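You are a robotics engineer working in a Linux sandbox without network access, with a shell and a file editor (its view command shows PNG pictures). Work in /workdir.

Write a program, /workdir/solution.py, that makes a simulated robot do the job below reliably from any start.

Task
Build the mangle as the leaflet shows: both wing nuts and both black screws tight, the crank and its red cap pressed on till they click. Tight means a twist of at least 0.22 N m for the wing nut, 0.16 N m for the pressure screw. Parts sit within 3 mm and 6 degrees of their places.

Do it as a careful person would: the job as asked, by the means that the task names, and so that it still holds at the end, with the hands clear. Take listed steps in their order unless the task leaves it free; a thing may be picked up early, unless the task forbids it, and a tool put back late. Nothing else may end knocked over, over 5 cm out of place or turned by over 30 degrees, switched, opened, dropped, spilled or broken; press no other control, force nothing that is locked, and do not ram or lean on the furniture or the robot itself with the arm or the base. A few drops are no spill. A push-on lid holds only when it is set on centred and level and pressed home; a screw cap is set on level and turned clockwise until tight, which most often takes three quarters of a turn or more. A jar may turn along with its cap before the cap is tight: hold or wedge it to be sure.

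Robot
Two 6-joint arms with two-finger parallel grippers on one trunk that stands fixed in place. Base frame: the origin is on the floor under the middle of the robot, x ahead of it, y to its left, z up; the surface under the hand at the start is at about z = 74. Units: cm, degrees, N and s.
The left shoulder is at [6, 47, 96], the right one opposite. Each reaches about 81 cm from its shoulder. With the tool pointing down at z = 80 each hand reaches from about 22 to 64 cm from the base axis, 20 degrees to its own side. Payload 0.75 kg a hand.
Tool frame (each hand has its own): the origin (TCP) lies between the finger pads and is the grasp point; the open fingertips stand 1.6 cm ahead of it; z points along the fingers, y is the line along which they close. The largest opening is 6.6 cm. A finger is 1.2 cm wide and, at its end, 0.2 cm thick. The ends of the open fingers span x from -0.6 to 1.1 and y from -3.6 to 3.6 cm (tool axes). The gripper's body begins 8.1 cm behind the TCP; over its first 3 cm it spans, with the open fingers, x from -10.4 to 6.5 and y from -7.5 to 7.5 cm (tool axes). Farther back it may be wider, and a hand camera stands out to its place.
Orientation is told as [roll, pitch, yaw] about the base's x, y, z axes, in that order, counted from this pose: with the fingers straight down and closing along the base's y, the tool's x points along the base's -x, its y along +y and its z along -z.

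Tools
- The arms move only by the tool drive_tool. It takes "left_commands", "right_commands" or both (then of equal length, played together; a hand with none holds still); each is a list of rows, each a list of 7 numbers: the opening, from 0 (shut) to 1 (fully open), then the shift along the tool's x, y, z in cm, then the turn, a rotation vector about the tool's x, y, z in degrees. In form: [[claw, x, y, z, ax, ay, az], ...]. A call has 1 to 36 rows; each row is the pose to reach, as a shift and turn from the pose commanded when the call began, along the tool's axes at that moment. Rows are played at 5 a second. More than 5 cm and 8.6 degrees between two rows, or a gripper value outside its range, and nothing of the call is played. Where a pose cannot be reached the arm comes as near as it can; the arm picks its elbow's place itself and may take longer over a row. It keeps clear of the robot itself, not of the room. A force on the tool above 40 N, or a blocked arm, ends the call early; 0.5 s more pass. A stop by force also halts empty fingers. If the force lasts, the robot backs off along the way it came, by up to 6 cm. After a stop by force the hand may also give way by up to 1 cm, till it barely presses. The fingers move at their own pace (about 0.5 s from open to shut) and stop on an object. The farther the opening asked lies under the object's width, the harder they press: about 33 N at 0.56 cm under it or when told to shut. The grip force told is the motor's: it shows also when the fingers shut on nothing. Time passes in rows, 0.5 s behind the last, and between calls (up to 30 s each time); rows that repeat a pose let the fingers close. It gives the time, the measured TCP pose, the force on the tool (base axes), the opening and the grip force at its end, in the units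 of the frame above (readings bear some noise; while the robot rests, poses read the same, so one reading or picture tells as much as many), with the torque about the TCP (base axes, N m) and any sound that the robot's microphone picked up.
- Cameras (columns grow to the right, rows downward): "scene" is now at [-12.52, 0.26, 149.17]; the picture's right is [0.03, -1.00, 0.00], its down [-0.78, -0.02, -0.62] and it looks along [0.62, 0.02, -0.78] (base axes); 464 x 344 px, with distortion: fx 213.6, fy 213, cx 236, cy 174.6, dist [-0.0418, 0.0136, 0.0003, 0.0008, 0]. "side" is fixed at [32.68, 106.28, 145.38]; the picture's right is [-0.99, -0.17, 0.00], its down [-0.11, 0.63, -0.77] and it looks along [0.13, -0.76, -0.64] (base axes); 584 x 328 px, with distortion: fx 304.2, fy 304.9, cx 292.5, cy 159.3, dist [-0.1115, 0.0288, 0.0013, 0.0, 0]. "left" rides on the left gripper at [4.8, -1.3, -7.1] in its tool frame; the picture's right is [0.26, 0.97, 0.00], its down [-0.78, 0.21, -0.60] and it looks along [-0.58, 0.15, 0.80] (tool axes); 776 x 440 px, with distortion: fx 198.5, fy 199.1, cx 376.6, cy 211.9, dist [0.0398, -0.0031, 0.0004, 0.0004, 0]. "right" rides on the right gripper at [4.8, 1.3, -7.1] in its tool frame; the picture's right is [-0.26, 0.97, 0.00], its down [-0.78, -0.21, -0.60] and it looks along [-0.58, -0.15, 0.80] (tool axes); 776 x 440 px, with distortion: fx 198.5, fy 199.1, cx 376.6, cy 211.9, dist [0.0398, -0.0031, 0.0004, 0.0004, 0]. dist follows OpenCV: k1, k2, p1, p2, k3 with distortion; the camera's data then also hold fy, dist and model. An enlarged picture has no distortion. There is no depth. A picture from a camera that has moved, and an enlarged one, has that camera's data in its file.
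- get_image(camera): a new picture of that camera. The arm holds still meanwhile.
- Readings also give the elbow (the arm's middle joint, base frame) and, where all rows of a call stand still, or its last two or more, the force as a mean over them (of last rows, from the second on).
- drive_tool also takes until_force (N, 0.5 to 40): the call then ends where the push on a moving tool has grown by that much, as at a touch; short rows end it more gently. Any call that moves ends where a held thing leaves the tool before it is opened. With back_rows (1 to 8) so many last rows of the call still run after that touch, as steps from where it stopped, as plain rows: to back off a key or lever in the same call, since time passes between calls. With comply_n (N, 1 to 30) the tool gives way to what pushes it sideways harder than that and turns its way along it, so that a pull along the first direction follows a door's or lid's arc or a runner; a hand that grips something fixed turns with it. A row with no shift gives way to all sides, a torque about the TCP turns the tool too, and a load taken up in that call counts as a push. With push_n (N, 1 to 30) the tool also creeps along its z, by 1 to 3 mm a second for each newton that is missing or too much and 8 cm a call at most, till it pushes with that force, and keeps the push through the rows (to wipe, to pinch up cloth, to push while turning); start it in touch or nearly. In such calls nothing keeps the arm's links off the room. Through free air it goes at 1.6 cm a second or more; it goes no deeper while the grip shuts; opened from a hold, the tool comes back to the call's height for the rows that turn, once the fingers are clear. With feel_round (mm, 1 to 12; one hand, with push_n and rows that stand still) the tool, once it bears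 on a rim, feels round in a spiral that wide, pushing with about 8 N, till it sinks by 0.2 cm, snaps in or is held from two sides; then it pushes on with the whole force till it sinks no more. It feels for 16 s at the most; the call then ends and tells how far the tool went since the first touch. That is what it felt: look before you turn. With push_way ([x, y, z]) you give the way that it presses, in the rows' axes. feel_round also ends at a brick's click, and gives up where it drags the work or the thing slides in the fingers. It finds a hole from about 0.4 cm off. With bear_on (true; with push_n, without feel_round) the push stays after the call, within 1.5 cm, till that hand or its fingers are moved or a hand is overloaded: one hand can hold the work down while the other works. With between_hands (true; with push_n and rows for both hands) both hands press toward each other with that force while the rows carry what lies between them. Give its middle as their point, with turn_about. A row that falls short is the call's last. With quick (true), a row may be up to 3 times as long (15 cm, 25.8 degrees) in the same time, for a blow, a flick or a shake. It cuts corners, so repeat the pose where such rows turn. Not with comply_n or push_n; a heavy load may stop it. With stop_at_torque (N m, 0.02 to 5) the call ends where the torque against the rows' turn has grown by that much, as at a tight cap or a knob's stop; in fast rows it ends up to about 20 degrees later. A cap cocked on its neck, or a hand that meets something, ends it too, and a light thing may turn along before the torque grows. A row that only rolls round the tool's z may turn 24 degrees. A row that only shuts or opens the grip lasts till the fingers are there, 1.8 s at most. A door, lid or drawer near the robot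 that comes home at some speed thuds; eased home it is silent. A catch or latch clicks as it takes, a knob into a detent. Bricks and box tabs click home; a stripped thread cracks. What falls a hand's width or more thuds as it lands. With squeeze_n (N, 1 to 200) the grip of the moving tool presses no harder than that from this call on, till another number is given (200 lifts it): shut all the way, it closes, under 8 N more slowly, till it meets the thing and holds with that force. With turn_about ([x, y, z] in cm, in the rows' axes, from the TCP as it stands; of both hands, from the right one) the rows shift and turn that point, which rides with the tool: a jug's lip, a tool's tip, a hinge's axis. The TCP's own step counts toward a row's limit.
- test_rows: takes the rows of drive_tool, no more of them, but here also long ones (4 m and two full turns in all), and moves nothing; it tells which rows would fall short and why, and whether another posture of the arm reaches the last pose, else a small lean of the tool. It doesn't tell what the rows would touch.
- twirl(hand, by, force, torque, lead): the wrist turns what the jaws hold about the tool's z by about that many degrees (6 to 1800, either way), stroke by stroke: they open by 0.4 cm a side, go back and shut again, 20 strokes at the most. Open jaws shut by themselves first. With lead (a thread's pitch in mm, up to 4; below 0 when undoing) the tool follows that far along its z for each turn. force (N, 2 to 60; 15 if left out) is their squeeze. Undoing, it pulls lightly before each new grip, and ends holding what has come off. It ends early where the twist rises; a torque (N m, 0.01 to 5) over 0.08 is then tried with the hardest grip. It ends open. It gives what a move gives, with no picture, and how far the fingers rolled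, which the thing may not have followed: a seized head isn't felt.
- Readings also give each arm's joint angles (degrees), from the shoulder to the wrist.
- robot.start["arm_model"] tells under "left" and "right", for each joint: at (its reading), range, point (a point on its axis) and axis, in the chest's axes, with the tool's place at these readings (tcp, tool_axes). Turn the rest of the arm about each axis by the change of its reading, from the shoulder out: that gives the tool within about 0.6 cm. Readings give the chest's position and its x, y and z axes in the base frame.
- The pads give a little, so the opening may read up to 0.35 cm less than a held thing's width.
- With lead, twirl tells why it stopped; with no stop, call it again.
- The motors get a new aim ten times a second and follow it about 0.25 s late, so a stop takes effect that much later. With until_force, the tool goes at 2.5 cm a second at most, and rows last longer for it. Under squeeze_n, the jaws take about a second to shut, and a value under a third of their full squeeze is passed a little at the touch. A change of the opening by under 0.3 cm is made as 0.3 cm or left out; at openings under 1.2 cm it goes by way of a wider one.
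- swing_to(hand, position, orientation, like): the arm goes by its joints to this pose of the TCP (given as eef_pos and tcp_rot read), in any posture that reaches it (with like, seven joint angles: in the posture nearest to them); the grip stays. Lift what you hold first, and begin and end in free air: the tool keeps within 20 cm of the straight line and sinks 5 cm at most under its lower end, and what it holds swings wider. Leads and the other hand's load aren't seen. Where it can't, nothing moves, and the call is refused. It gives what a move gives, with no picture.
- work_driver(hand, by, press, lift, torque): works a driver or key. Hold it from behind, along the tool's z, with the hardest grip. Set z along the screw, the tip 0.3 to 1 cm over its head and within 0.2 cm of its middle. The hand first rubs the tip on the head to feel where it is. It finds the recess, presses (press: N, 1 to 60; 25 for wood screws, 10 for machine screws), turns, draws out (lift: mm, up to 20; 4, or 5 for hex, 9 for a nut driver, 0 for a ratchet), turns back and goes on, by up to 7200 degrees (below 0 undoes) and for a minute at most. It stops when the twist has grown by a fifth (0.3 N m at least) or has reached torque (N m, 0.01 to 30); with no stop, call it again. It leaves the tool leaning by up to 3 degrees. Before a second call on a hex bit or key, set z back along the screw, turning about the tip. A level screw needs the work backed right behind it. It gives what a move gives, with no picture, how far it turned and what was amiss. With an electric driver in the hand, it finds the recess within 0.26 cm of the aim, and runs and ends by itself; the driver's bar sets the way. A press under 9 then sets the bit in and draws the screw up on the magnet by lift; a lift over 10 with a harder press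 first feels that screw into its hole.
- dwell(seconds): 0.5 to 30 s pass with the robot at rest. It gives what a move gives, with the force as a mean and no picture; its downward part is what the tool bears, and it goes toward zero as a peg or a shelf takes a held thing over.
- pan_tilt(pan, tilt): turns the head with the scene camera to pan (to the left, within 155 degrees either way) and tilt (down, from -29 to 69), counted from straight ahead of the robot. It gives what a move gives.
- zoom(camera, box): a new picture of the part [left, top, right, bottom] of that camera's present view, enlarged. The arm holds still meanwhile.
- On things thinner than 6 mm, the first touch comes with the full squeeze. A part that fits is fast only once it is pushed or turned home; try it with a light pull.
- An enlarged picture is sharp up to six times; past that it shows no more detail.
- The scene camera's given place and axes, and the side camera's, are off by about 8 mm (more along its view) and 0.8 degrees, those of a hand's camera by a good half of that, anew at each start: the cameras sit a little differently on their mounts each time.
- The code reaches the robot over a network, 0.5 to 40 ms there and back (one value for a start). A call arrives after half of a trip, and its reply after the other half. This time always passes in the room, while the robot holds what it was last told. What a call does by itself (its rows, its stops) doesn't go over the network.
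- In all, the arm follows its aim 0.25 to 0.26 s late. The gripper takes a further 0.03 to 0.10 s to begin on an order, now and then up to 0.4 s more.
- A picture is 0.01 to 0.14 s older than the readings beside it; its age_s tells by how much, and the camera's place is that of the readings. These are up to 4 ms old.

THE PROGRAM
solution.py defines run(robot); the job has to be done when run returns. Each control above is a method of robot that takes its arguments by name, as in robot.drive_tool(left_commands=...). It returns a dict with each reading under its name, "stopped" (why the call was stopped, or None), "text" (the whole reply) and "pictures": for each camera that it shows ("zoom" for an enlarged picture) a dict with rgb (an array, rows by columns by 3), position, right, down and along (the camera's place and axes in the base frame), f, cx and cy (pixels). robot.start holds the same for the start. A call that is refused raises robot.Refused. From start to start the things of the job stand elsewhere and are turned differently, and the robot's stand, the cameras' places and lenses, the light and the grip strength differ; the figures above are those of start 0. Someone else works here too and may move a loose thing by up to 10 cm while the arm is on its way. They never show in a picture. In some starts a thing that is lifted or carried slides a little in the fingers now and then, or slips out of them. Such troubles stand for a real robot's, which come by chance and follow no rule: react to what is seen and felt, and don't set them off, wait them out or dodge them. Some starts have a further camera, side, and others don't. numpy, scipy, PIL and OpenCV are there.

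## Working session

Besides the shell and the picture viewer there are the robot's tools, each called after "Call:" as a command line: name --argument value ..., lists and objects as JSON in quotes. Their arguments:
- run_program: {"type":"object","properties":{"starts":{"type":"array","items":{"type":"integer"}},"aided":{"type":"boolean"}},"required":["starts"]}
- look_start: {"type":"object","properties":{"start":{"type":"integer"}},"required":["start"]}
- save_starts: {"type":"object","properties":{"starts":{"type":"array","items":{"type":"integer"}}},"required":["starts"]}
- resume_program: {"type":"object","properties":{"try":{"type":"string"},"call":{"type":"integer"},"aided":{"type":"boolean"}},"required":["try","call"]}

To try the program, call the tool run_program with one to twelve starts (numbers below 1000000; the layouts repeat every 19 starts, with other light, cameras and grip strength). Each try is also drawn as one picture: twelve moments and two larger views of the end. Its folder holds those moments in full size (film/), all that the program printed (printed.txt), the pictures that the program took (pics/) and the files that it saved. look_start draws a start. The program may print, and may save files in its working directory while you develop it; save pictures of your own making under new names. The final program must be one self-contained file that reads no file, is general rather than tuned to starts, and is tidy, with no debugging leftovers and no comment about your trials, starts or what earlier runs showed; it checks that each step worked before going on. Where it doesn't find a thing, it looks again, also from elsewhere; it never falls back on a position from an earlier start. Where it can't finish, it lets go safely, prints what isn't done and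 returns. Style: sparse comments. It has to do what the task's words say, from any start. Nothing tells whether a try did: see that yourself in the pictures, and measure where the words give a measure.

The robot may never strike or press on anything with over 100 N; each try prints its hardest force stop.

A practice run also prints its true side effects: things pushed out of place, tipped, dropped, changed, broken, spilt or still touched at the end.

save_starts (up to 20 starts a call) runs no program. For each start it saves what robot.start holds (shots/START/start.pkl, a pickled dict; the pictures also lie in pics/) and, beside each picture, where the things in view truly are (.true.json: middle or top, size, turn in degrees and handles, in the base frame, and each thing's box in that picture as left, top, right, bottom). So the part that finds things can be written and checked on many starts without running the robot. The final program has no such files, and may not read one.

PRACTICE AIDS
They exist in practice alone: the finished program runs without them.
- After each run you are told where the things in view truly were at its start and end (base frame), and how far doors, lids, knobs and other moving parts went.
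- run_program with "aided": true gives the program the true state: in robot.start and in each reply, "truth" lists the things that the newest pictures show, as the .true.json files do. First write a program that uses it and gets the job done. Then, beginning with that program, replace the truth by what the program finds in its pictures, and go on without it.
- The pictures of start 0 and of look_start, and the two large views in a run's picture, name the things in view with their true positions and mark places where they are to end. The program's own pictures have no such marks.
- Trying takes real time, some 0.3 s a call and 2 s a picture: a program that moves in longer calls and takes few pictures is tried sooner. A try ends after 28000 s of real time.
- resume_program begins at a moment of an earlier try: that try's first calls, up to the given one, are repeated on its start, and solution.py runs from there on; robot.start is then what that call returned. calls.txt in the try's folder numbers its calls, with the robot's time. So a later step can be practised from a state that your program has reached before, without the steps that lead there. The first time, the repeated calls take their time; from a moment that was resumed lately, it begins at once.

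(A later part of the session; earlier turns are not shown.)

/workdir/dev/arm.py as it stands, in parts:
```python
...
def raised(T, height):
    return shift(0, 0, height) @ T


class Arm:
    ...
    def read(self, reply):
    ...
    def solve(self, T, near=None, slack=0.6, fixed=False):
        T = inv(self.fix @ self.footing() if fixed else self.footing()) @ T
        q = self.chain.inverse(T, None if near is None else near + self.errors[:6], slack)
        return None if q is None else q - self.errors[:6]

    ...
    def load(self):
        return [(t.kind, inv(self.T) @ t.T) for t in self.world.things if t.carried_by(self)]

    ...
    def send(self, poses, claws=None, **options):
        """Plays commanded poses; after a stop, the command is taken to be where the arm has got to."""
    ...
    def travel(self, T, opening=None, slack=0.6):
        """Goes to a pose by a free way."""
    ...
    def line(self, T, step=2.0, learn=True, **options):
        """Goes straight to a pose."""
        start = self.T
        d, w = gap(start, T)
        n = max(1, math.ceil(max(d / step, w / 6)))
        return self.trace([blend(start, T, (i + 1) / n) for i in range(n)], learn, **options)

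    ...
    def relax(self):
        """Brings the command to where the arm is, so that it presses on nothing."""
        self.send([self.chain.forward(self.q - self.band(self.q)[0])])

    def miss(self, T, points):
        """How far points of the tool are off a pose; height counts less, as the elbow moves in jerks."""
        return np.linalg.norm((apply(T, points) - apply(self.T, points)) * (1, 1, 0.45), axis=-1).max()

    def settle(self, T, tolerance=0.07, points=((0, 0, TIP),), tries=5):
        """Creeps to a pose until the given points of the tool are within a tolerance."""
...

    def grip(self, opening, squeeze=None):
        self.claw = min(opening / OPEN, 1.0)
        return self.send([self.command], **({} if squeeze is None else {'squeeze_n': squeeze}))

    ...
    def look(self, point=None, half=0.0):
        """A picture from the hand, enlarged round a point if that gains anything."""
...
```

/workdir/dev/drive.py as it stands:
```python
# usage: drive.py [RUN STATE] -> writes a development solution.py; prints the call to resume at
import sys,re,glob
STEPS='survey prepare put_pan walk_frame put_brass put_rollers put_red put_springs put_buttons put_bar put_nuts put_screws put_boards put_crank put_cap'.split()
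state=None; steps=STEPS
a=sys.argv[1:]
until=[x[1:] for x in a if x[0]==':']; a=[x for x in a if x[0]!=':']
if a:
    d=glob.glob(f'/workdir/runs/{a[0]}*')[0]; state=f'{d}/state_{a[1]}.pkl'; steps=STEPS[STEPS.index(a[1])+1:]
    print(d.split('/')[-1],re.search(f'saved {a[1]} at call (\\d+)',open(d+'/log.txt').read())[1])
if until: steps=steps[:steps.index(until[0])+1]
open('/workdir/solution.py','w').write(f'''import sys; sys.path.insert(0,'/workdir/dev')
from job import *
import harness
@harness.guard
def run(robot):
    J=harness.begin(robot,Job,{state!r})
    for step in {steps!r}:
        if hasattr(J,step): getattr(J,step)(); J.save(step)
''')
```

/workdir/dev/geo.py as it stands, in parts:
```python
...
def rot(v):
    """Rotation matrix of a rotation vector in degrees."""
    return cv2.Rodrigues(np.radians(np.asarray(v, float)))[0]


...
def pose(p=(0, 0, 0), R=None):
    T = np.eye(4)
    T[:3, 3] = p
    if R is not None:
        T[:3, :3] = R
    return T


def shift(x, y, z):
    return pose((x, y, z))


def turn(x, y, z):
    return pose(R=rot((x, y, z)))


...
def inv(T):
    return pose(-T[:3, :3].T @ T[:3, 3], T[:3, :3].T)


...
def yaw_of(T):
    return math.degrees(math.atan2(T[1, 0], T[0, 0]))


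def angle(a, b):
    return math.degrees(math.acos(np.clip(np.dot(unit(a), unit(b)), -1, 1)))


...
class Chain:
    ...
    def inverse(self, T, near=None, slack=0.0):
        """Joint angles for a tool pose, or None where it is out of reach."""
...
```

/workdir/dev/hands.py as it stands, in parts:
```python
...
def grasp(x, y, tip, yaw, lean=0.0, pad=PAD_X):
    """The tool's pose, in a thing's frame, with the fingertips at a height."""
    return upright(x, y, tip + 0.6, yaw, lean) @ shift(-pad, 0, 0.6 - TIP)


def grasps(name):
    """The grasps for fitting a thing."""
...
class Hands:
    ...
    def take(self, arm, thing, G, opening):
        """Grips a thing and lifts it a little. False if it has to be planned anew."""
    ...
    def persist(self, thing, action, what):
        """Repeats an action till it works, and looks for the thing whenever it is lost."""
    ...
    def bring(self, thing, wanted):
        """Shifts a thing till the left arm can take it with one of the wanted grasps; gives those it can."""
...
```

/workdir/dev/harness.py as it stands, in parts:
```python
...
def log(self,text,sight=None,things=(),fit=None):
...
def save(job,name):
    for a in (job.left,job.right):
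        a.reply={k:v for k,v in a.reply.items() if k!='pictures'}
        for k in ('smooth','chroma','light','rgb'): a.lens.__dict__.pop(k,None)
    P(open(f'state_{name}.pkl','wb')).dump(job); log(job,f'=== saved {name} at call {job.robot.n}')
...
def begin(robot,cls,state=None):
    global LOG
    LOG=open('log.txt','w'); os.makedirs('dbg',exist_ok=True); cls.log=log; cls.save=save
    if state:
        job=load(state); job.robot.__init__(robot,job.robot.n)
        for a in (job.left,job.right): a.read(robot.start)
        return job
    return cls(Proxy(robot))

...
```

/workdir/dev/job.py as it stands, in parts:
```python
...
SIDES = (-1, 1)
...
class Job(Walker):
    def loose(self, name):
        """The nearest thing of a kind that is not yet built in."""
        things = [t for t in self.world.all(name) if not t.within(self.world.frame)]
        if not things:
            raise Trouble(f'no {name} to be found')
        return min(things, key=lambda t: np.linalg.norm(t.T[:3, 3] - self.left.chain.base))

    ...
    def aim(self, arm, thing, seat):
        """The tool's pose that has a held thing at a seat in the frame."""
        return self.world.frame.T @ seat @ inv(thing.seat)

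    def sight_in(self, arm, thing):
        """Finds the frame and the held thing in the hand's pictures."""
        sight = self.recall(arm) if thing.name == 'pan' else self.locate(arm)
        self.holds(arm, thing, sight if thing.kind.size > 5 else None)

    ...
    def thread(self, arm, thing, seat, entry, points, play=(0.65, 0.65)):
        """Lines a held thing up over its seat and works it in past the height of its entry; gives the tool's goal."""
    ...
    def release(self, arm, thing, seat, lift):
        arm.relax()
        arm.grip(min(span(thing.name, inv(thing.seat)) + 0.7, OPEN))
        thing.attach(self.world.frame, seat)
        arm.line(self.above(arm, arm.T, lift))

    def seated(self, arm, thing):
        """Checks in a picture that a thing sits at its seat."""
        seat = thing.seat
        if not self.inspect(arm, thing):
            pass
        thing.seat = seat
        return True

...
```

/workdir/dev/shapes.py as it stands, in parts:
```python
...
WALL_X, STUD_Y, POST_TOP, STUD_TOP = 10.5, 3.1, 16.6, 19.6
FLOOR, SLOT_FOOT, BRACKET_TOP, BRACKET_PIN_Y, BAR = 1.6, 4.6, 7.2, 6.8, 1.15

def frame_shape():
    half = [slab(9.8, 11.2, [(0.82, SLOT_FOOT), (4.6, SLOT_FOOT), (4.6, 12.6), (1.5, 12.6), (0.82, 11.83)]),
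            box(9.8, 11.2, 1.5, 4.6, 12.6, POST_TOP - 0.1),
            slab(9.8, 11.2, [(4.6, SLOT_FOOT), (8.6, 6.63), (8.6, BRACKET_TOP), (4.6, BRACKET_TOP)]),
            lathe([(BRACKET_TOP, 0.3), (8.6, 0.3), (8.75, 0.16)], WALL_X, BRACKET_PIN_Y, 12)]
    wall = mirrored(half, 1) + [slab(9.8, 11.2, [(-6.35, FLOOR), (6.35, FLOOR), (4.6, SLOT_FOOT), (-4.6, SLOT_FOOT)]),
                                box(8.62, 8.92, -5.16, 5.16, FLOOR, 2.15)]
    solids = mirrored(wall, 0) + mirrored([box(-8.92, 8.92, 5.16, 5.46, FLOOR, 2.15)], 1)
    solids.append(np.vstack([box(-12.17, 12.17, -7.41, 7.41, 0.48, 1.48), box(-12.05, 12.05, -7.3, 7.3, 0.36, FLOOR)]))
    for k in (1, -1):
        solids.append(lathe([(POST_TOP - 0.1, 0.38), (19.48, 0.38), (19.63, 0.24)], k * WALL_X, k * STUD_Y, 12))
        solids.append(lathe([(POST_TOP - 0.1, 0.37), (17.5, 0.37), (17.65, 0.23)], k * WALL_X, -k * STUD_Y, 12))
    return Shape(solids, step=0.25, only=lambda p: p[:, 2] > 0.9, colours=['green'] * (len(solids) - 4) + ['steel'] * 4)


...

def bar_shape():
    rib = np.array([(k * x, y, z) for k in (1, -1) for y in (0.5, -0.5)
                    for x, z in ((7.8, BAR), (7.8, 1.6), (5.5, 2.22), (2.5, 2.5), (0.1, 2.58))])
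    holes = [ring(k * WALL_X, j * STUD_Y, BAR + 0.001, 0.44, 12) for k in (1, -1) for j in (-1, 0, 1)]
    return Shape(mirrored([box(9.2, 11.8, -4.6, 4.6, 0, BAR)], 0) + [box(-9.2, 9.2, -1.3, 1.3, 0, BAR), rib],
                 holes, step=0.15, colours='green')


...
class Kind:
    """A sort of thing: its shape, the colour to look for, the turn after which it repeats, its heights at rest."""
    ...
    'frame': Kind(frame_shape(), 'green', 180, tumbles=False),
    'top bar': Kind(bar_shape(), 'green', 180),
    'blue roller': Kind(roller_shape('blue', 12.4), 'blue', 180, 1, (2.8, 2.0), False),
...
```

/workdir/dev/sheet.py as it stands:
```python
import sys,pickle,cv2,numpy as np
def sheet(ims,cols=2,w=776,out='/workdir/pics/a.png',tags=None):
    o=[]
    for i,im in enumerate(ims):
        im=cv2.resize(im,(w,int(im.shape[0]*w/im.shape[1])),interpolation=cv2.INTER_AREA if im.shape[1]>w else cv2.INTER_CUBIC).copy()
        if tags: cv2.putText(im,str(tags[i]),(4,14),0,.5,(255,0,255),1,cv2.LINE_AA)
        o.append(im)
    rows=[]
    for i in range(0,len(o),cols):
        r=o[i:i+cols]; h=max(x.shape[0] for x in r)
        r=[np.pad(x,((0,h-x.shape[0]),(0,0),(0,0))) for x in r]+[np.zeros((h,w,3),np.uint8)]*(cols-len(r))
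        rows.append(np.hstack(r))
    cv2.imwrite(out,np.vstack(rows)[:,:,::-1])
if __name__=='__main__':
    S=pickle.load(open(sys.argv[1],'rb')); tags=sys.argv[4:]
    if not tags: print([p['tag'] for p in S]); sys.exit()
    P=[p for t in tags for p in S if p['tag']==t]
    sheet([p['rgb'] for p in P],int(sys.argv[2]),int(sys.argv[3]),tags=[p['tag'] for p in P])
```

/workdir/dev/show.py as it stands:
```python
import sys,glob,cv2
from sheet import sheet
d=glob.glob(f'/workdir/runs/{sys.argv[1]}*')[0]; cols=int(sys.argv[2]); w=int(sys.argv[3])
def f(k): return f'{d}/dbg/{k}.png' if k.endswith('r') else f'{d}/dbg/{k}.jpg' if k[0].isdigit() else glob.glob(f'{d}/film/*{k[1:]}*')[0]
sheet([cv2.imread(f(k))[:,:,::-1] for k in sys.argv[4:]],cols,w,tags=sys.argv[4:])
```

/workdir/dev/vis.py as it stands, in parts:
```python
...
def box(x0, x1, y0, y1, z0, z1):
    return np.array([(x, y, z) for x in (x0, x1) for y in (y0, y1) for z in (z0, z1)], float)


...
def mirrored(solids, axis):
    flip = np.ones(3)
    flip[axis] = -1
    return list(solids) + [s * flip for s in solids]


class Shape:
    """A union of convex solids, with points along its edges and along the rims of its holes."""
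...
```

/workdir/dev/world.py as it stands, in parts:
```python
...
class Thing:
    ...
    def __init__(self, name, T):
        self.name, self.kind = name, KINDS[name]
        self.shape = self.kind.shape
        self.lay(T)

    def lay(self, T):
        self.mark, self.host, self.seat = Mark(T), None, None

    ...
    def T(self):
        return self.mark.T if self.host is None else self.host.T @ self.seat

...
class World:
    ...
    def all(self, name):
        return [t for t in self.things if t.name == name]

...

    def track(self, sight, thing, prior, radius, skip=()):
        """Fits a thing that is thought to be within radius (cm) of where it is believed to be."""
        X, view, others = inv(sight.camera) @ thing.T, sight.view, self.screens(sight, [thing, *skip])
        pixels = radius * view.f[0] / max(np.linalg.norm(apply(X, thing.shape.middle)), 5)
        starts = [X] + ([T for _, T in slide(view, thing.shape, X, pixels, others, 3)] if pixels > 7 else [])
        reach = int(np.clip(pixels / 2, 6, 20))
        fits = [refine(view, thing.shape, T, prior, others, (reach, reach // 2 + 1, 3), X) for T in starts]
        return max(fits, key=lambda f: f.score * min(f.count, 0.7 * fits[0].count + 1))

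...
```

```bash
cd /workdir/dev; ./lg 037; python show.py 037 3 430 $(ls ../runs/037_start0/dbg | grep -v r | sed 's/.jpg//' | sort -n | tail -3); tail -22 ../runs/037_start0/texts.txt | grep -v "^right\|chest" | cut -c1-200 | head -12
```

```text
[490 639s] shift wing nut by right to [31. -2.] 30 lean 12
[493 647s] spot wing nut 0.53 edges 0.46 <1>
[497 652s] take wing nut right miss [-0.04 -0.1 0.07 -0.08 0.23 0.09] opening 1.4 settle [0.19, 0.09]
[500 656s] holds wing nut 0.34 [-0.02 -0. 0. -0.06 -0.14 -0.15] 0.41 [-0.05 -0.03 0.07 -0.11 -0.92 -0.94] <2>
[507 670s] spot wing nut 0.49 edges 0.41 <3>
[514 676s] take wing nut left miss [0.06 -0.01 0.01 -0.39 0.31 -0.2 ] opening 1.5 settle [0.16, 0.15, 0.15, 0.1]
[515 677s] q [28.66 -3.18 108.3 -1.25 74.31 118.51] -> [28.65 -3.11 108.23 -1.25 74.32 89.99]
[517 685s] locate 0.43 n 420 fix [0. -0.06 0. 0.14 -0.11 -0.03] <4>
[518 685s] holds wing nut 0.42 [-0.03 -0.02 -0.01 -0.05 -0.16 0.11] 0.46 [-0.08 -0.02 0.04 -0.47 0.37 0.17] <5>
[520 686s] locate 0.43 n 369 fix [-0. 0.02 -0.03 0.01 -0. -0.01] <6>
[521 686s] holds wing nut 0.43 [0. -0. -0.02 -0.04 -0.01 0.1 ] 0.46 [-0.02 0. 0.03 -0.5 -0.06 0.26] <7>
[522 688s] above [-0.04 0.02 0.34] q6 89.9 f [0.9 0. 0.9] m [0.02 0.05 -0.06] o 1.5
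[522 688s] === saved nut_above at call 522
[523 689s] down [-0. 0.04 -0.74] q6 90.0 f [-0.5 -0.7 0.7] m [-0.03 0.02 0. ] o 1.5
[524 690s] turn [-0.01 0.07 -0.85] q6 30.7 f [0.9 -0.8 0.3] m [-0.03 -0.07 0.04] o 1.5
[525 691s] turn [0.04 0.02 -0.98] q6 -28.8 f [0.5 -0.9 0.6] m [-0.02 -0.04 0.02] o 1.5
[526 692s] turn [0.04 0.02 -1.03] q6 -88.5 f [3. -1.1 0.3] m [-0.01 0. 0.05] o 1.5
[527 694s] turn [0.05 0.05 -1.04] q6 -148.8 f [1.7 -0.4 0.2] m [-0.02 0. 0.03] o 1.5
[528 694s] pull [0.04 0.08 -0.41] q6 -149.2 f [-0.3 0.4 -1.2] m [0.03 -0.08 0. ] o 1.5
[529 694s] pic <8>
left_eef_pos: [35.56, 31.28, 95.03]
left_tcp_rot: [-0.7, 0.9, -178.3]
left_ft_force: [-0.3, 0.4, -1.2]
left_moment: [0.03, -0.08, 0.0]
left_opening: 1.5
left_finger_force: 21.6
left_joint angles: [28.6, -1.0, 0.0, 112.6, -1.1, 67.9, -149.3]
left_elbow: [10.8, 44.4, 126.11]
left joints allow a turn about the tool's z of: [20.0, -320.0]
head pan, tilt: [13.9, 51.9]
#529 zoom {'camera': 'left', 'box': [253, 110, 484, 241]} keys=['stopped', 'text', '3.41 times; it has an f, cx and cy of its own', 'pictures']
3.41 times; it has an f, cx and cy of its own
```

View /workdir/pics/a.png

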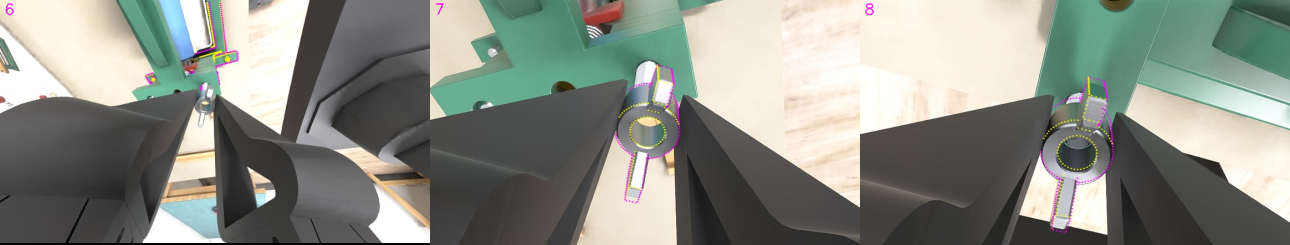

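```bash
cd /workdir/dev; cat > ../solution.py <<'E'
import sys; sys.path.insert(0,'/workdir/dev')
from job import *
import harness
@harness.guard
def run(robot):
    J=harness.begin(robot,Job,'/workdir/runs/037_start0/state_nut_above.pkl')
    arm,frame=J.left,J.world.frame
    nut=[t for t in J.world.things if t.host is arm][0]
    goal=J.aim(arm,nut,shift(-WALL_X,-STUD_Y,STUD_TOP)@turn(0,0,yaw_of(inv(frame.T)@nut.T)))
    def rep(t): J.log(f'{t} {frame.T[:3,:3].T@(arm.T-goal)[:3,3]} q6 {arm.q[5]:.1f} cmd {arm.chain.inverse(arm.command,arm.q)[5]:.1f} f {arm.force} m {arm.moment} o {arm.opening}')
    for h in (-0.8,-1.3,-1.7):
        arm.line(raised(goal,h),0.25,False); rep('down')
    for k in range(4):
        for i in range(3):
            r=arm.send([arm.command@turn(0,0,60)@shift(0,0,0.02)],stop_at_torque=0.15); rep('turn')
            if r['stopped']: break
        if r['stopped']: break
        arm.grip(4.4); rep('open'); arm.send([arm.command@turn(0,0,-180)]); arm.grip(0,25); rep('shut')
    s=arm.look(nut.T[:3,3],3); J.log('pic',s,[nut])
E
```

```text
(no output)
```

Call:
resume_program --try "037_start0" --call 522

```text
start 0: the program ran to its end; ended at 739 s after 28 calls; force stops 0; side effects: mg bar is still touched; mg nut0 is still touched; picture: runs/038_start0/film.png
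truly, at the start (base frame, cm): mangle frame middle [55.0, 18.3, 83.8], turned -76.0 degrees; drip pan middle [63.8, -14.0, 75.0], turned -63.0 degrees; drive roller middle [44.7, 38.4, 76.8], turned -92.0 degrees; pressure roller middle [43.5, 46.1, 76.8], turned -92.0 degrees; top bar middle [35.6, 16.8, 75.3], turned -96.0 degrees; brass bearing middle [32.2, 0.1, 75.1], turned -85.0 degrees; sliding bearing middle [40.4, 1.4, 75.7], turned -98.0 degrees; coil spring middle [39.9, -11.9, 75.4], turned -96.0 degrees; spring button middle [34.6, -12.5, 74.7], turned -92.0 degrees; feed board middle [62.6, 56.1, 74.5], turned 6.0 degrees; brass bearing middle [31.9, -5.5, 75.1], turned -104.0 degrees; sliding bearing middle [38.6, -5.5, 75.7], turned -114.0 degrees; coil spring middle [36.9, -17.0, 75.4], turned -90.0 degrees; spring button middle [44.0, -24.0, 74.7], turned -64.0 degrees; feed board middle [48.4, 67.7, 74.5], turned -2.0 degrees; wing nut middle [46.4, -0.5, 75.0], turned -2.0 degrees
truly, at the end (base frame, cm): mangle frame middle [38.5, 20.8, 83.8], turned -90.0 degrees; drip pan middle [38.6, 20.7, 76.6], turned -90.0 degrees; drive roller middle [38.5, 19.3, 80.4], turned 180.0 degrees; pressure roller middle [38.6, 20.6, 84.3], turned 180.0 degrees; top bar middle [38.6, 20.9, 91.9], turned -91.0 degrees; brass bearing middle [38.5, 31.4, 79.7], turned -90.0 degrees; sliding bearing middle [38.7, 31.3, 85.6], turned -91.0 degrees; coil spring middle [38.6, 31.3, 87.5], turned 3.0 degrees; spring button middle [38.7, 31.3, 89.0], turned -32.0 degrees; feed board middle [62.6, 56.1, 74.5], turned 6.0 degrees; sliding bearing middle [38.5, 10.3, 85.6], turned -90.0 degrees; feed board middle [48.4, 67.7, 74.5], turned -2.0 degrees; wing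 nut middle [35.5, 31.3, 93.3], turned -143.0 degrees; pressure screw middle [45.2, -12.1, 77.6], turned -75.0 degrees; wing nut middle [50.4, -3.7, 75.0], turned -3.0 degrees; pressure screw middle [46.8, -18.1, 77.6], turned -75.0 degrees
real 113
```

```bash
cd /workdir/dev; ./lg 038; python show.py 038 1 500 1
```

```text
[523 689s] down [-0.01 0.05 -0.77] q6 90.0 cmd 90.6 f [0.1 -0.7 0.8] m [-0.03 0.02 -0.01] o 1.5
[524 690s] down [0. 0.1 -1.11] q6 90.0 cmd 90.6 f [0.1 0.4 5.4] m [-0.02 0.1 -0.03] o 1.5
[525 691s] down [0. 0.12 -1.23] q6 90.1 cmd 90.6 f [-2.1 2.1 12.8] m [0.04 0.15 -0.02] o 1.52
[526 694s] turn [0.05 0.14 -1.28] q6 30.8 cmd 30.6 f [-0.3 0.5 10.6] m [0.03 0.06 0.04] o 1.5
[527 696s] turn [0.09 0.12 -1.29] q6 -28.6 cmd -29.4 f [-1.2 -0.4 9.6] m [-0.02 0.06 0.08] o 1.5
[528 698s] turn [0.09 0.08 -1.31] q6 -89.0 cmd -89.4 f [-2.3 -0.3 10.3] m [0.05 0.09 0.07] o 1.5
[529 700s] open [0.09 0.06 -1.3 ] q6 -88.8 cmd -89.4 f [-0.4 0. 0. ] m [-0.02 0.02 0.01] o 4.4
[531 704s] shut [0.17 0.02 -1.83] q6 90.4 cmd 90.6 f [2.9 -2.4 1.7] m [-0.04 0.05 -0.04] o 1.5
[532 706s] turn [0.07 -0.02 -1.87] q6 31.3 cmd 30.6 f [-0.2 -1. 4.2] m [-0.05 -0.02 0.07] o 1.5
[533 708s] turn [-0.03 0.03 -1.89] q6 -29.2 cmd -29.4 f [1.9 0.3 5.4] m [0.04 0.05 0.08] o 1.5
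[534 711s] turn [-0.06 0.14 -1.88] q6 -89.4 cmd -89.4 f [3.6 -1.1 1.1] m [0.1 -0.01 0.03] o 1.5
[535 712s] open [-0.02 0.07 -1.93] q6 -89.9 cmd -89.4 f [0.3 0.6 -0.2] m [0.01 -0.06 0.04] o 4.4
[537 715s] shut [-0.01 0.09 -1.95] q6 90.3 cmd 90.6 f [3.6 -1.9 -0.1] m [-0.07 -0.08 -0.02] o 1.5
[538 718s] turn [0.05 0.13 -1.96] q6 30.8 cmd 30.6 f [3.1 -2.7 0. ] m [0.07 -0.02 0.03] o 1.48
[539 720s] turn [0.09 0.1 -1.98] q6 -28.9 cmd -29.4 f [2.4 -2.3 3. ] m [0. 0.05 0.09] o 1.48
[540 722s] turn [0.11 0.04 -2.01] q6 -89.0 cmd -89.4 f [0.9 -1.5 4.2] m [0.01 0.03 0.1 ] o 1.48
[541 723s] open [0.2 0.01 -2. ] q6 -88.9 cmd -89.4 f [-0.2 -0.5 0.7] m [0.01 -0.01 0.01] o 4.38
[543 727s] shut [0.14 0.04 -2.02] q6 90.0 cmd 90.6 f [1.4 -0.5 2.2] m [0.05 0.08 -0.07] o 1.48
[544 730s] turn [0.07 0. -2.07] q6 30.9 cmd 30.6 f [1.1 -0.3 2.9] m [0.06 0.01 0.05] o 1.48
[545 732s] turn [-0.13 -0.01 -2.05] q6 -29.3 cmd -29.4 f [-0.5 0.8 3.8] m [-0.02 -0.01 0.08] o 1.4
[546 734s] turn [-0.15 0.16 -2.06] q6 -89.1 cmd -89.4 f [3.4 -2. 0.3] m [0.03 -0.08 0.13] o 1.4
[547 735s] open [-0.17 0.03 -2.05] q6 -89.3 cmd -89.4 f [-2.6 1.6 5.2] m [-0.02 -0.09 0.08] o 4.36
[549 739s] shut [1.4 -1.34 -2.27] q6 90.3 cmd 90.6 f [-10. -5.5 4.5] m [-0.05 0.13 -0.01] o 0.16
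[550 739s] pic <1>
```

View /workdir/pics/a.png

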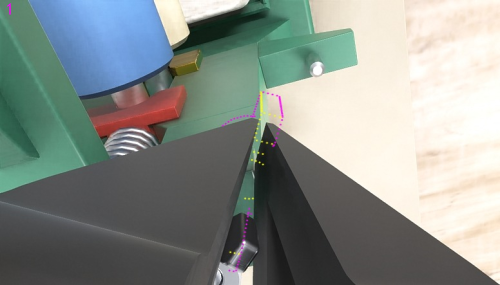

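```bash
cd /workdir/dev; cat > ../solution.py <<'E'
import sys; sys.path.insert(0,'/workdir/dev')
from job import *
import harness
@harness.guard
def run(robot):
    J=harness.begin(robot,Job,'/workdir/runs/037_start0/state_nut_above.pkl')
    arm,frame=J.left,J.world.frame
    nut=[t for t in J.world.things if t.host is arm][0]
    goal=J.aim(arm,nut,shift(-WALL_X,-STUD_Y,STUD_TOP)@turn(0,0,yaw_of(inv(frame.T)@nut.T)))
    def rep(t):
        z=[x['centre'][2]-74.975 for x in arm.reply.get('truth',[]) if 'nut' in x['name'] and x['centre'][2]>80]
        J.log(f'{t} {frame.T[:3,:3].T@(arm.T-goal)[:3,3]} q6 {arm.q[5]:.1f} cmd {arm.chain.inverse(arm.command,arm.q)[5]:.1f} f {arm.force} m {arm.moment[2]} o {arm.opening} {z}')
    for h in (-0.8,-1.35):
        arm.line(raised(goal,h),0.25,False); rep('down')
    for k in range(16):
        r=arm.send([arm.command@turn(0,0,180)],stop_at_torque=0.1); rep('turn')
        if r['stopped']: break
        if k==0: arm.relax()
        arm.grip(4.2); arm.send([arm.command@turn(0,0,-180)])
        h=max(-1.3-0.06*k,-1.65)
        if arm.miss(raised(goal,h),[(0,0,TIP)])>0.12: arm.settle(raised(goal,h),0.08,tries=2)
        arm.grip(0,15)
        tr=robot.get_image(camera='left').get('truth',[]); J.robot.n+=1
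        rep('shut '+str([(round(x['centre'][2]-74.975,3),x['yaw']) for x in tr if 'nut' in x['name'] and x['centre'][2]>80]))
    J.save('nut_tight')
    arm.grip(0,40)
    for k in range(14):
        arm.send([arm.command@turn(0,0,3)]*3); rep('step')
        if arm.moment[2]>0.5: break
    s=arm.look(nut.T[:3,3],3); J.log('pic',s,[nut])
E
```

```text
(no output)
```

Call:
resume_program --try "037_start0" --call 522 --aided true

```text
start 0: the program ran to its end; ended at 807 s after 87 calls; force stops 0; side effects: mg nut0 is still touched; picture: runs/039_start0/film.png
truly, at the start (base frame, cm): mangle frame middle [55.0, 18.3, 83.8], turned -76.0 degrees; drip pan middle [63.8, -14.0, 75.0], turned -63.0 degrees; drive roller middle [44.7, 38.4, 76.8], turned -92.0 degrees; pressure roller middle [43.5, 46.1, 76.8], turned -92.0 degrees; top bar middle [35.6, 16.8, 75.3], turned -96.0 degrees; brass bearing middle [32.2, 0.1, 75.1], turned -85.0 degrees; sliding bearing middle [40.4, 1.4, 75.7], turned -98.0 degrees; coil spring middle [39.9, -11.9, 75.4], turned -96.0 degrees; spring button middle [34.6, -12.5, 74.7], turned -92.0 degrees; feed board middle [62.6, 56.1, 74.5], turned 6.0 degrees; brass bearing middle [31.9, -5.5, 75.1], turned -104.0 degrees; sliding bearing middle [38.6, -5.5, 75.7], turned -114.0 degrees; coil spring middle [36.9, -17.0, 75.4], turned -90.0 degrees; spring button middle [44.0, -24.0, 74.7], turned -64.0 degrees; feed board middle [48.4, 67.7, 74.5], turned -2.0 degrees; wing nut middle [46.4, -0.5, 75.0], turned -2.0 degrees
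truly, at the end (base frame, cm): mangle frame middle [38.5, 20.8, 83.8], turned -90.0 degrees; drip pan middle [38.6, 20.7, 76.6], turned -90.0 degrees; drive roller middle [38.5, 19.3, 80.4], turned 180.0 degrees; pressure roller middle [38.6, 20.6, 84.3], turned 180.0 degrees; top bar middle [38.5, 20.8, 91.9], turned -90.0 degrees; brass bearing middle [38.5, 31.4, 79.7], turned -90.0 degrees; sliding bearing middle [38.7, 31.3, 85.6], turned -91.0 degrees; coil spring middle [38.6, 31.3, 87.5], turned 3.0 degrees; spring button middle [38.7, 31.3, 89.0], turned -32.0 degrees; feed board middle [62.6, 56.1, 74.5], turned 6.0 degrees; feed board middle [48.4, 67.7, 74.5], turned -2.0 degrees; wing nut middle [35.5, 31.3, 92.8], turned -141.0 degrees; pressure screw middle [45.2, -12.1, 77.6], turned -75.0 degrees; wing nut middle [50.4, -3.7, 75.0], turned -3.0 degrees; pressure screw middle [46.8, -18.1, 77.6], turned -75.0 degrees; mangle crank middle [35.2, -22.4, 77.4], turned -9.0 degrees
real 200
```

```bash
cd /workdir/dev; ./lg 039 | sed 's/f \[[^]]* \([-0-9.]*\) *\]/fz \1/' | cut -c1-130; grep -i -m3 "sound\|click" ../runs/039_start0/texts.txt; cat ../runs/039_start0/printed.txt | tail -3
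```

```text
[523 689s] down [-0.01 0.05 -0.77] q6 90.0 cmd 90.6 fz 0.8 m -0.01 o 1.5 [18.92500000000001]
[524 690s] down [0. 0.1 -1.11] q6 90.0 cmd 90.6 fz 6.6 m -0.01 o 1.5 [18.525000000000006]
[525 694s] turn [0.09 0.06 -1.19] q6 -89.4 cmd -89.4 fz 7.8 m 0.05 o 1.5 [18.525000000000006]
[531 700s] shut [(18.525, 62.0)] [0.01 0.07 -1.34] q6 90.5 cmd 90.6 fz 1.2 m 0.04 o 1.52 [18.525000000000006]
[532 703s] turn [0.04 0.07 -1.39] q6 -88.7 cmd -89.4 fz 3.7 m 0.07 o 1.52 [18.42500000000001]
[536 708s] shut [(18.425, -114.0)] [0. 0.12 -1.45] q6 90.3 cmd 90.6 fz -0.3 m 0.01 o 1.52 [18.42500000000001]
[537 711s] turn [0.1 0.04 -1.53] q6 -88.8 cmd -89.4 fz 0.8 m 0.03 o 1.44 [18.42500000000001]
[542 717s] shut [(18.425, 85.0)] [0.01 0.12 -1.15] q6 90.6 cmd 90.6 fz 0.1 m -0.04 o 1.44 [18.42500000000001]
[543 721s] turn [0.1 0.03 -1.19] q6 -89.1 cmd -89.4 fz 0.5 m 0.09 o 1.44 [18.325000000000003]
[548 727s] shut [(18.325, -94.0)] [0.06 0.07 -1.76] q6 90.2 cmd 90.5 fz -0.5 m -0.06 o 1.42 [18.325000000000003]
[549 730s] turn [0.05 0.07 -1.81] q6 -89.1 cmd -89.5 fz  m 0.06 o 1.44 [18.22500000000001]
[554 736s] shut [(18.225, 87.0)] [0. 0.13 -1.26] q6 90.4 cmd 90.5 fz 0.6 m 0.0 o 1.44 [18.22500000000001]
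[555 739s] turn [0.12 0.04 -1.31] q6 -88.7 cmd -89.5 fz -2.2 m 0.08 o 1.44 [18.22500000000001]
[561 746s] shut [(18.225, -93.0)] [-0.07 0.16 -1.63] q6 89.9 cmd 89.9 fz -0.3 m 0.08 o 1.44 [18.22500000000001]
[562 748s] turn [0.19 0.02 -1.67] q6 -89.4 cmd -90.1 fz 0.3 m 0.05 o 1.44 [18.125]
[568 755s] shut [(18.125, 87.0)] [0.04 0.07 -1.63] q6 90.3 cmd 90.6 fz -0.5 m 0.04 o 1.44 [18.125]
[569 757s] turn [0.09 0.04 -1.67] q6 -88.9 cmd -89.4 fz -0.7 m 0.08 o 1.44 [18.125]
[575 764s] shut [(18.125, -93.0)] [-0.01 0.14 -1.65] q6 90.6 cmd 90.8 fz 1.4 m 0.04 o 1.44 [18.125]
[576 766s] turn [0.14 0.05 -1.71] q6 -88.4 cmd -89.2 fz 0.4 m 0.05 o 1.44 [18.025000000000006]
[581 772s] shut [(18.025, 87.0)] [0.05 0.06 -1.6 ] q6 89.9 cmd 90.0 fz -0.2 m 0.03 o 1.44 [18.025000000000006]
[582 774s] turn [0.03 0.05 -1.63] q6 -89.6 cmd -90.0 fz -1.8 m 0.08 o 1.44 [17.92500000000001]
[588 782s] shut [(17.925, -94.0)] [0.02 0.07 -1.38] q6 90.6 cmd 90.7 fz 0.2 m 0.01 o 1.44 [17.92500000000001]
[589 784s] turn [0.09 0.05 -1.39] q6 -88.9 cmd -89.3 fz 0.2 m 0.04 o 1.44 [17.92500000000001]
[594 790s] shut [(17.925, 86.0)] [-0.03 0.08 -1.82] q6 90.6 cmd 90.7 fz -0.3 m 0.02 o 1.44 [17.92500000000001]
[595 792s] turn [0.12 0.04 -1.89] q6 -89.0 cmd -89.3 fz -1.2 m 0.06 o 1.44 [17.825000000000003]
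[600 798s] shut [(17.825, -94.0)] [0.06 0.06 -1.5 ] q6 90.1 cmd 90.3 fz -0.5 m 0.01 o 1.44 [17.825000000000003]
 [601] drive_tool stopped=stopped in row 3 (left hand): the torque grew by the amount asked; the commanded pose is now the measure
[601 800s] turn [0.06 0.06 -1.5 ] q6 54.3 cmd 54.3 fz 2.1 m -0.14 o 1.44 [17.825000000000003]
[601 800s] === saved nut_tight at call 601
[603 802s] step [0.05 0.05 -1.5 ] q6 53.1 cmd 51.3 fz -0.6 m 0.09 o 1.38 [17.825000000000003]
[604 803s] step [0.06 0.04 -1.5 ] q6 50.2 cmd 48.3 fz 0.2 m 0.21 o 1.38 [17.825000000000003]
[605 804s] step [0.07 0.04 -1.5 ] q6 47.2 cmd 45.3 fz 1.1 m 0.3 o 1.4 [17.825000000000003]
[606 805s] step [0.07 0.04 -1.5 ] q6 44.3 cmd 42.3 fz 0.7 m 0.42 o 1.4 [17.825000000000003]
[607 806s] step [0.07 0.03 -1.5 ] q6 41.1 cmd 39.3 fz 0.1 m 0.46 o 1.4 [17.825000000000003]
[608 807s] step [0.06 0.04 -1.5 ] q6 38.3 cmd 36.3 fz 0.4 m 0.53 o 1.4 [17.825000000000003]
[609 807s] pic <1>
real 200
```

```bash
cd /workdir
ls runs/039_start0 runs/039_start0/pics | head -20; grep -l "pressure screw\|crank" shots/*/pics/*.true.json runs/*/pics/*.true.json 2>/dev/null | head -3; python - <<'E'
import json,glob
seen={}
for f in glob.glob('/workdir/**/*.true.json',recursive=True):
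    d=json.load(open(f)); d=d if isinstance(d,list) else d.get('things',d)
    for t in d:
        if isinstance(t,dict) and t.get('name') not in seen: seen[t.get('name')]=t
for k,t in seen.items():
    if any(w in k for w in ('screw','crank','cap','board','block')): print(t)
print(list(seen))
E
```

```text
runs/039_start0:
calls.txt
dbg
film
film.png
log.txt
pics
printed.txt
solution.py
state_nut_tight.pkl
texts.txt

runs/039_start0/pics:
587_left.json
587_left.png
592_left.json
592_left.png
598_left.json
598_left.png
605_left.json
{'name': 'feed board', 'centre': [48.0, 51.3, 74.5], 'size': [23.6, 5.8, 1.0], 'yaw': -2.0, 'tilt': 0, 'foot_top_z': [74.0, 75.0], 'box': [323, 96, 379, 111]}
['mangle frame', 'drip pan', 'drive roller', 'pressure roller', 'top bar', 'brass bearing', 'sliding bearing', 'coil spring', 'spring button', 'feed board', 'wing nut']
```

```bash
cd /workdir/dev; python - <<'E'
s=open('shapes.py').read()
s=s.replace('''def frame_shape():
''','''def frame_shape(topped=False):
''')
s=s.replace('''    return Shape(solids, step=0.25, only=lambda p: p[:, 2] > 0.9, colours=['green'] * (len(solids) - 4) + ['steel'] * 4)
''','''    more, holes = ([s + (0, 0, POST_TOP) for s in part] if topped else [] for part in bar_parts())
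    return Shape(solids + more, holes, step=0.25, only=lambda p: p[:, 2] > 0.9,
                 colours=['green'] * (len(solids) - 4) + ['steel'] * 4 + ['green'] * len(more))
''')
s=s.replace("def bar_shape():","def bar_parts():")
s=s.replace('''    return Shape(mirrored([box(9.2, 11.8, -4.6, 4.6, 0, BAR)], 0) + [box(-9.2, 9.2, -1.3, 1.3, 0, BAR), rib],
                 holes, step=0.15, colours='green')
''','''    return mirrored([box(9.2, 11.8, -4.6, 4.6, 0, BAR)], 0) + [box(-9.2, 9.2, -1.3, 1.3, 0, BAR), rib], holes
''')
s=s.replace("Kind(bar_shape(), 'green', 180)","Kind(Shape(*bar_parts(), step=0.15, colours='green'), 'green', 180)")
s+="TOPPED_FRAME = frame_shape(True)\n"
open('shapes.py','w').write(s)
s=open('world.py').read()
s=s.replace('''        self.shape = self.kind.shape
        self.lay(T)
''','''        self.shape, self.merged = self.kind.shape, []
        self.lay(T)
''')
s=s.replace('''    def track(self, sight, thing, prior, radius, skip=()):''','''    def track(self, sight, thing, prior, radius):''').replace("[thing, *skip])","[thing, *thing.merged])")
open('world.py','w').write(s)
s=open('harness.py').read()
s=s.replace("        job=load(state); job","        job=load(state)\n        for t in job.world.things: t.__dict__.setdefault('merged',[])\n        job")
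open('harness.py','w').write(s)
s=open('arm.py').read()
s=s.replace('''    def grip(self''','''    def roll(self, degrees, **options):
        """Turns the last joint alone, clockwise as seen from behind the hand."""
        return self.send([self.command @ turn(0, 0, degrees * s) for s in (0.5, 1)], **options)

    def grip(self''')
open('arm.py','w').write(s)
s=open('job.py').read()
s+='''
    def rolled(self, T, angle):
        """A pose turned about the tool's axis so that the left arm's last joint is at an angle."""
        q = self.left.solve(T) if self.left.solve(T) is not None else self.left.solve(T @ turn(0, 0, 90))
        return next(P for P in (T @ turn(0, 0, angle - a - self.left.chain.sign * q[5]) for a in (0, -90))
                    if self.left.solve(P) is not None and abs(self.left.chain.sign * self.left.solve(P)[5] - angle) < 1)

    def wind(self, thing, stroke, wide, tight, regrip, limit):
        """Turns a held nut or screw stroke by stroke till it is tight; gives the turns that this took."""
        arm, idle, turned = self.left, [], 0.0
        start = arm.chain.sign * arm.q[5]

        def done():
            return arm.chain.sign * arm.q[5] - start

        while turned < 360 * limit:
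            if arm.roll(stroke - done(), stop_at_torque=0.45 * tight)['stopped']:
                arm.grip(0, 40)
                for _ in range(12):
                    arm.send([arm.command @ turn(0, 0, 2.5)] * 2)
                    twist_now = arm.moment[2] - np.median(idle or [0.08])
                    self.log(f'  step {done():.1f} {twist_now:.2f} f {arm.force} o {arm.opening}')  #DBG
                    if twist_now > 1.4 * tight:
                        return (turned + done()) / 360
                if done() < stroke - 20:
                    continue
            else:
                idle = (idle + [arm.moment[2]])[:5]
            self.log(f'  stroke {turned + done():.0f} m {arm.moment[2]} f {arm.force} o {arm.opening} {(arm.T - regrip(turned / 360))[:3, 3]} ' + str([(x['centre'][2], x['yaw'], x['tilt']) for x in arm.reply.get('truth', []) if thing.name in x['name'] and x['centre'][2] > 85]))  #DBG
            back = stroke * round(done() / stroke)
            turned, start = turned + done(), start + done() - back
            if abs(arm.force[2]) > 4:
                arm.relax()
            arm.grip(wide)
            arm.roll(-back)
            goal = pose(regrip(turned / 360)[:3, 3], arm.T[:3, :3])
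            if arm.miss(goal, [(0, 0, 0)]) > 0.2:
                arm.settle(goal, 0.15, tries=2)
            arm.grip(0, 15)
        return None

    def put_nuts(self):
        arm, frame = self.left, self.world.frame
        frame.shape, frame.merged = TOPPED_FRAME, self.world.all('top bar')
        for k in SIDES:
            nut, seat = self.loose('wing nut'), shift(k * WALL_X, k * STUD_Y, POST_TOP + BAR)

            def action():
                _, G, opening = self.bring(nut, grasps(nut.name))[0]
                if not self.take(arm, nut, G, opening):
                    return False
                place = inv(frame.T) @ self.rolled(self.aim(arm, nut, seat), -90) @ nut.seat
                place[:3, 3], place[:3, :3] = seat[:3, 3], rot((0, 0, yaw_of(place)))
                arm.travel(raised(self.aim(arm, nut, place), 5.0))
                self.sight_in(arm, nut)
                goal = self.thread(arm, nut, place, STUD_TOP - seat[2, 3], [(0, 0, 0)], (0.45, 0.45))
                arm.line(raised(goal, 0.45), 0.25, False)
                low = frame.T @ seat @ grasp(0, 0, 0.5, 0, pad=0)
                turns = self.wind(nut, 180, 4.2, 0.22, lambda n: low, 9)
                self.log(f'turns {turns}')  #DBG
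                place = seat @ turn(0, 0, yaw_of(inv(frame.T) @ nut.T))
                self.release(arm, nut, place, 4.0)
                return self.seated(arm, nut)
            self.persist(nut, action, 'screw on')
'''
open('job.py','w').write(s)
E
python drive.py 035 put_bar :put_nuts
```

```text
035_start0 490
```

Call:
resume_program --try "035_start0" --call 490

```text
start 0: the program ran to its end; ended at 953 s after 198 calls; force stops 0; side effects: none; picture: runs/040_start0/film.png
truly, at the start (base frame, cm): mangle frame middle [55.0, 18.3, 83.8], turned -76.0 degrees; drip pan middle [63.8, -14.0, 75.0], turned -63.0 degrees; drive roller middle [44.7, 38.4, 76.8], turned -92.0 degrees; pressure roller middle [43.5, 46.1, 76.8], turned -92.0 degrees; top bar middle [35.6, 16.8, 75.3], turned -96.0 degrees; brass bearing middle [32.2, 0.1, 75.1], turned -85.0 degrees; sliding bearing middle [40.4, 1.4, 75.7], turned -98.0 degrees; coil spring middle [39.9, -11.9, 75.4], turned -96.0 degrees; spring button middle [34.6, -12.5, 74.7], turned -92.0 degrees; feed board middle [62.6, 56.1, 74.5], turned 6.0 degrees; brass bearing middle [31.9, -5.5, 75.1], turned -104.0 degrees; sliding bearing middle [38.6, -5.5, 75.7], turned -114.0 degrees; coil spring middle [36.9, -17.0, 75.4], turned -90.0 degrees; spring button middle [44.0, -24.0, 74.7], turned -64.0 degrees; feed board middle [48.4, 67.7, 74.5], turned -2.0 degrees; wing nut middle [46.4, -0.5, 75.0], turned -2.0 degrees
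truly, at the end (base frame, cm): mangle frame middle [38.5, 20.8, 83.8], turned -90.0 degrees; drip pan middle [38.6, 20.7, 76.6], turned -90.0 degrees; drive roller middle [38.5, 19.3, 80.4], turned 180.0 degrees; pressure roller middle [38.6, 20.6, 84.3], turned 180.0 degrees; top bar middle [38.5, 20.8, 91.9], turned -90.0 degrees; brass bearing middle [38.5, 31.4, 79.7], turned -90.0 degrees; sliding bearing middle [38.7, 31.3, 85.6], turned -91.0 degrees; coil spring middle [38.6, 31.3, 87.5], turned 3.0 degrees; spring button middle [38.7, 31.3, 89.0], turned -32.0 degrees; feed board middle [62.6, 56.1, 74.5], turned 6.0 degrees; spring button middle [38.5, 10.3, 89.0], turned 36.0 degrees; feed board middle [48.4, 67.7, 74.5], turned -2.0 degrees; pressure screw middle [45.2, -12.1, 77.6], turned -75.0 degrees; wing nut middle [41.6, 10.3, 92.8], turned 17.0 degrees; pressure screw middle [46.8, -18.1, 77.6], turned -75.0 degrees; mangle crank middle [35.2, -22.4, 77.4], turned -9.0 degrees
real 458
```

```bash
cd /workdir/dev; ./lg 040 | cut -c1-125 | grep -v "holds\|spot\|take " ; python show.py 040 3 430 $(./lg 040 | grep inspect | sed 's/.*<\(.*\)>/\1/') 6
```

```text
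[490 639s] shift wing nut by right to [31. -2.] 30 lean 12
[517 685s] locate 0.50 n 681 fix [0.01 -0.05 -0.03 0.1 -0.14 0.04] <4>
[520 687s] locate 0.49 n 619 fix [0.05 0.02 -0.03 -0.04 -0.02 -0.03] <6>
[522 688s] settle [0.24, 0.05]
[523 689s] thread [0.04 0.05 -0.69] 0.2 f [0.2 -0.6 1. ]
[525 694s] stroke 179 m 0.1 f [-2.2 -1.9 10.5] o 1.5 [-0.03 -0.18 0.7 ] []
[531 703s] stroke 359 m 0.01 f [2.6 -0.7 0.7] o 1.44 [0.09 0.08 -0.12] []
[535 712s] stroke 538 m 0.05 f [2.1 -2.8 -0.7] o 1.44 [-0.03 -0.14 -0.22] []
[539 721s] stroke 717 m 0.06 f [2.7 -1.1 -0.6] o 1.42 [0.01 -0.03 -0.27] []
[543 728s] stroke 896 m 0.07 f [4. -1.8 0.3] o 1.44 [0.01 -0.09 -0.3 ] []
[548 736s] stroke 1076 m 0.08 f [-3.5 -0.5 -0.2] o 1.44 [0.02 -0.13 -0.08] []
[552 744s] stroke 1254 m 0.05 f [-2.7 -1.5 0.8] o 1.44 [0.02 -0.16 -0.1 ] []
[556 753s] stroke 1434 m 0.1 f [-1.7 -1.5 -0.8] o 1.44 [0.02 -0.15 -0.09] []
[560 760s] stroke 1613 m 0.09 f [-2.8 -0.6 0. ] o 1.44 [0. -0.17 -0.09] []
[565 769s] stroke 1792 m 0.03 f [3.5 -3.7 0.3] o 1.44 [-0.03 -0.15 0.12] []
[569 777s] stroke 1971 m 0.05 f [5.9 -2.9 -0.9] o 1.44 [0.02 -0.02 0.13] []
[574 786s] stroke 2150 m 0.09 f [-3.5 0. -0.4] o 1.42 [0.05 -0.06 -0.11] []
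 [579] drive_tool stopped=stopped in row 3 (left hand): the torque grew by the amount asked; the commanded pose is now the me
[581 795s] step 47.8 0.24 f [0. -0.3 -0.6] o 1.4
[582 796s] step 50.6 0.27 f [-1.1 -0.6 0.2] o 1.42
[583 797s] step 52.6 0.33 f [1.2 -0.8 0.1] o 1.44
[583 797s] turns 6.1194978583043484
[587 799s] locate 0.55 n 684 fix [-0.01 0.03 0.03 0.09 0.03 -0.01] <8>
[588 799s] inspect wing nut 0.29 n 230 off [-0.01 0.07 -0.06] [0.21 0.3 0.19] <9>
[588 799s] shift wing nut by right to [31. -3.] -30 lean 24
[614 837s] locate 0.46 n 524 fix [-0.01 -0.06 -0.01 0.07 -0.05 0.02] <13>
[617 839s] locate 0.43 n 497 fix [0.04 0.04 -0. -0.04 -0.04 -0.02] <15>
[620 841s] settle [0.26, 0.1, 0.1]
[621 842s] thread [0.04 0.06 -0.68] 0.3 f [-0.4 -0.9 0.4]
[623 845s] stroke 180 m 0.04 f [0.3 -0.9 7.2] o 1.5 [0.01 -0.1 0.51] []
[629 854s] stroke 359 m 0.07 f [2.9 -3.9 -1.1] o 1.52 [0. -0.05 -0.12] []
[633 863s] stroke 538 m 0.06 f [2. -2.2 0.6] o 1.42 [0.14 0.1 -0.04] []
[637 872s] stroke 718 m 0.08 f [1.6 -1.3 0.7] o 1.44 [-0.09 -0.15 -0.01] []
[641 880s] stroke 897 m 0.06 f [1. -1.7 -0.1] o 1.42 [0. -0.05 0.02] []
[646 888s] stroke 1076 m 0.05 f [-2. 0.1 0.1] o 1.44 [0. -0.09 0. ] []
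[650 896s] stroke 1256 m 0.05 f [0. 0.4 0.6] o 1.44 [0.01 -0.08 -0.04] []
[654 904s] stroke 1435 m 0.08 f [-0.6 0.4 -0.5] o 1.42 [0.03 -0.05 -0.1 ] []
[658 913s] stroke 1615 m 0.08 f [-0.2 0.2 0.4] o 1.42 [0.01 -0.07 -0.15] []
[662 920s] stroke 1794 m 0.06 f [0.6 -0.3 -0.4] o 1.42 [-0.02 -0.07 -0.21] []
[666 928s] stroke 1973 m 0.07 f [-1.4 -0.1 0.7] o 1.44 [-0.04 -0.12 -0.24] []
[670 936s] stroke 2152 m 0.08 f [-2. 1.2 0.4] o 1.44 [0.03 -0.03 -0.23] []
 [674] drive_tool stopped=stopped in row 4 (left hand): the torque grew by the amount asked; the commanded pose is now the me
[676 944s] step 51.8 -0.05 f [-0.2 0.3 -0.2] o 1.4
[677 945s] step 53.8 0.00 f [0. -1.1 0.9] o 1.4
[678 946s] step 56.7 0.12 f [1.9 -0.5 1.3] o 1.4
[679 946s] step 58.3 0.23 f [0.3 -2.2 0.1] o 1.4
[680 947s] step 61.0 0.24 f [0. -1.5 0.1] o 1.4
[681 948s] step 63.6 0.26 f [-0.6 0. 0.4] o 1.42
[682 949s] step 65.9 0.28 f [0.5 -1.2 -0.4] o 1.44
[683 950s] step 68.5 0.35 f [0.4 -2.2 0.5] o 1.46
[683 950s] turns 6.16905203306294
[687 953s] locate 0.61 n 740 fix [-0.02 0.09 0.08 0.22 0.23 0.02] <17>
[688 953s] inspect wing nut 0.31 n 232 off [0.02 0.06 -0.07] [0.16 0.27 0.13] <18>
[688 953s] === saved put_nuts at call 688
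```

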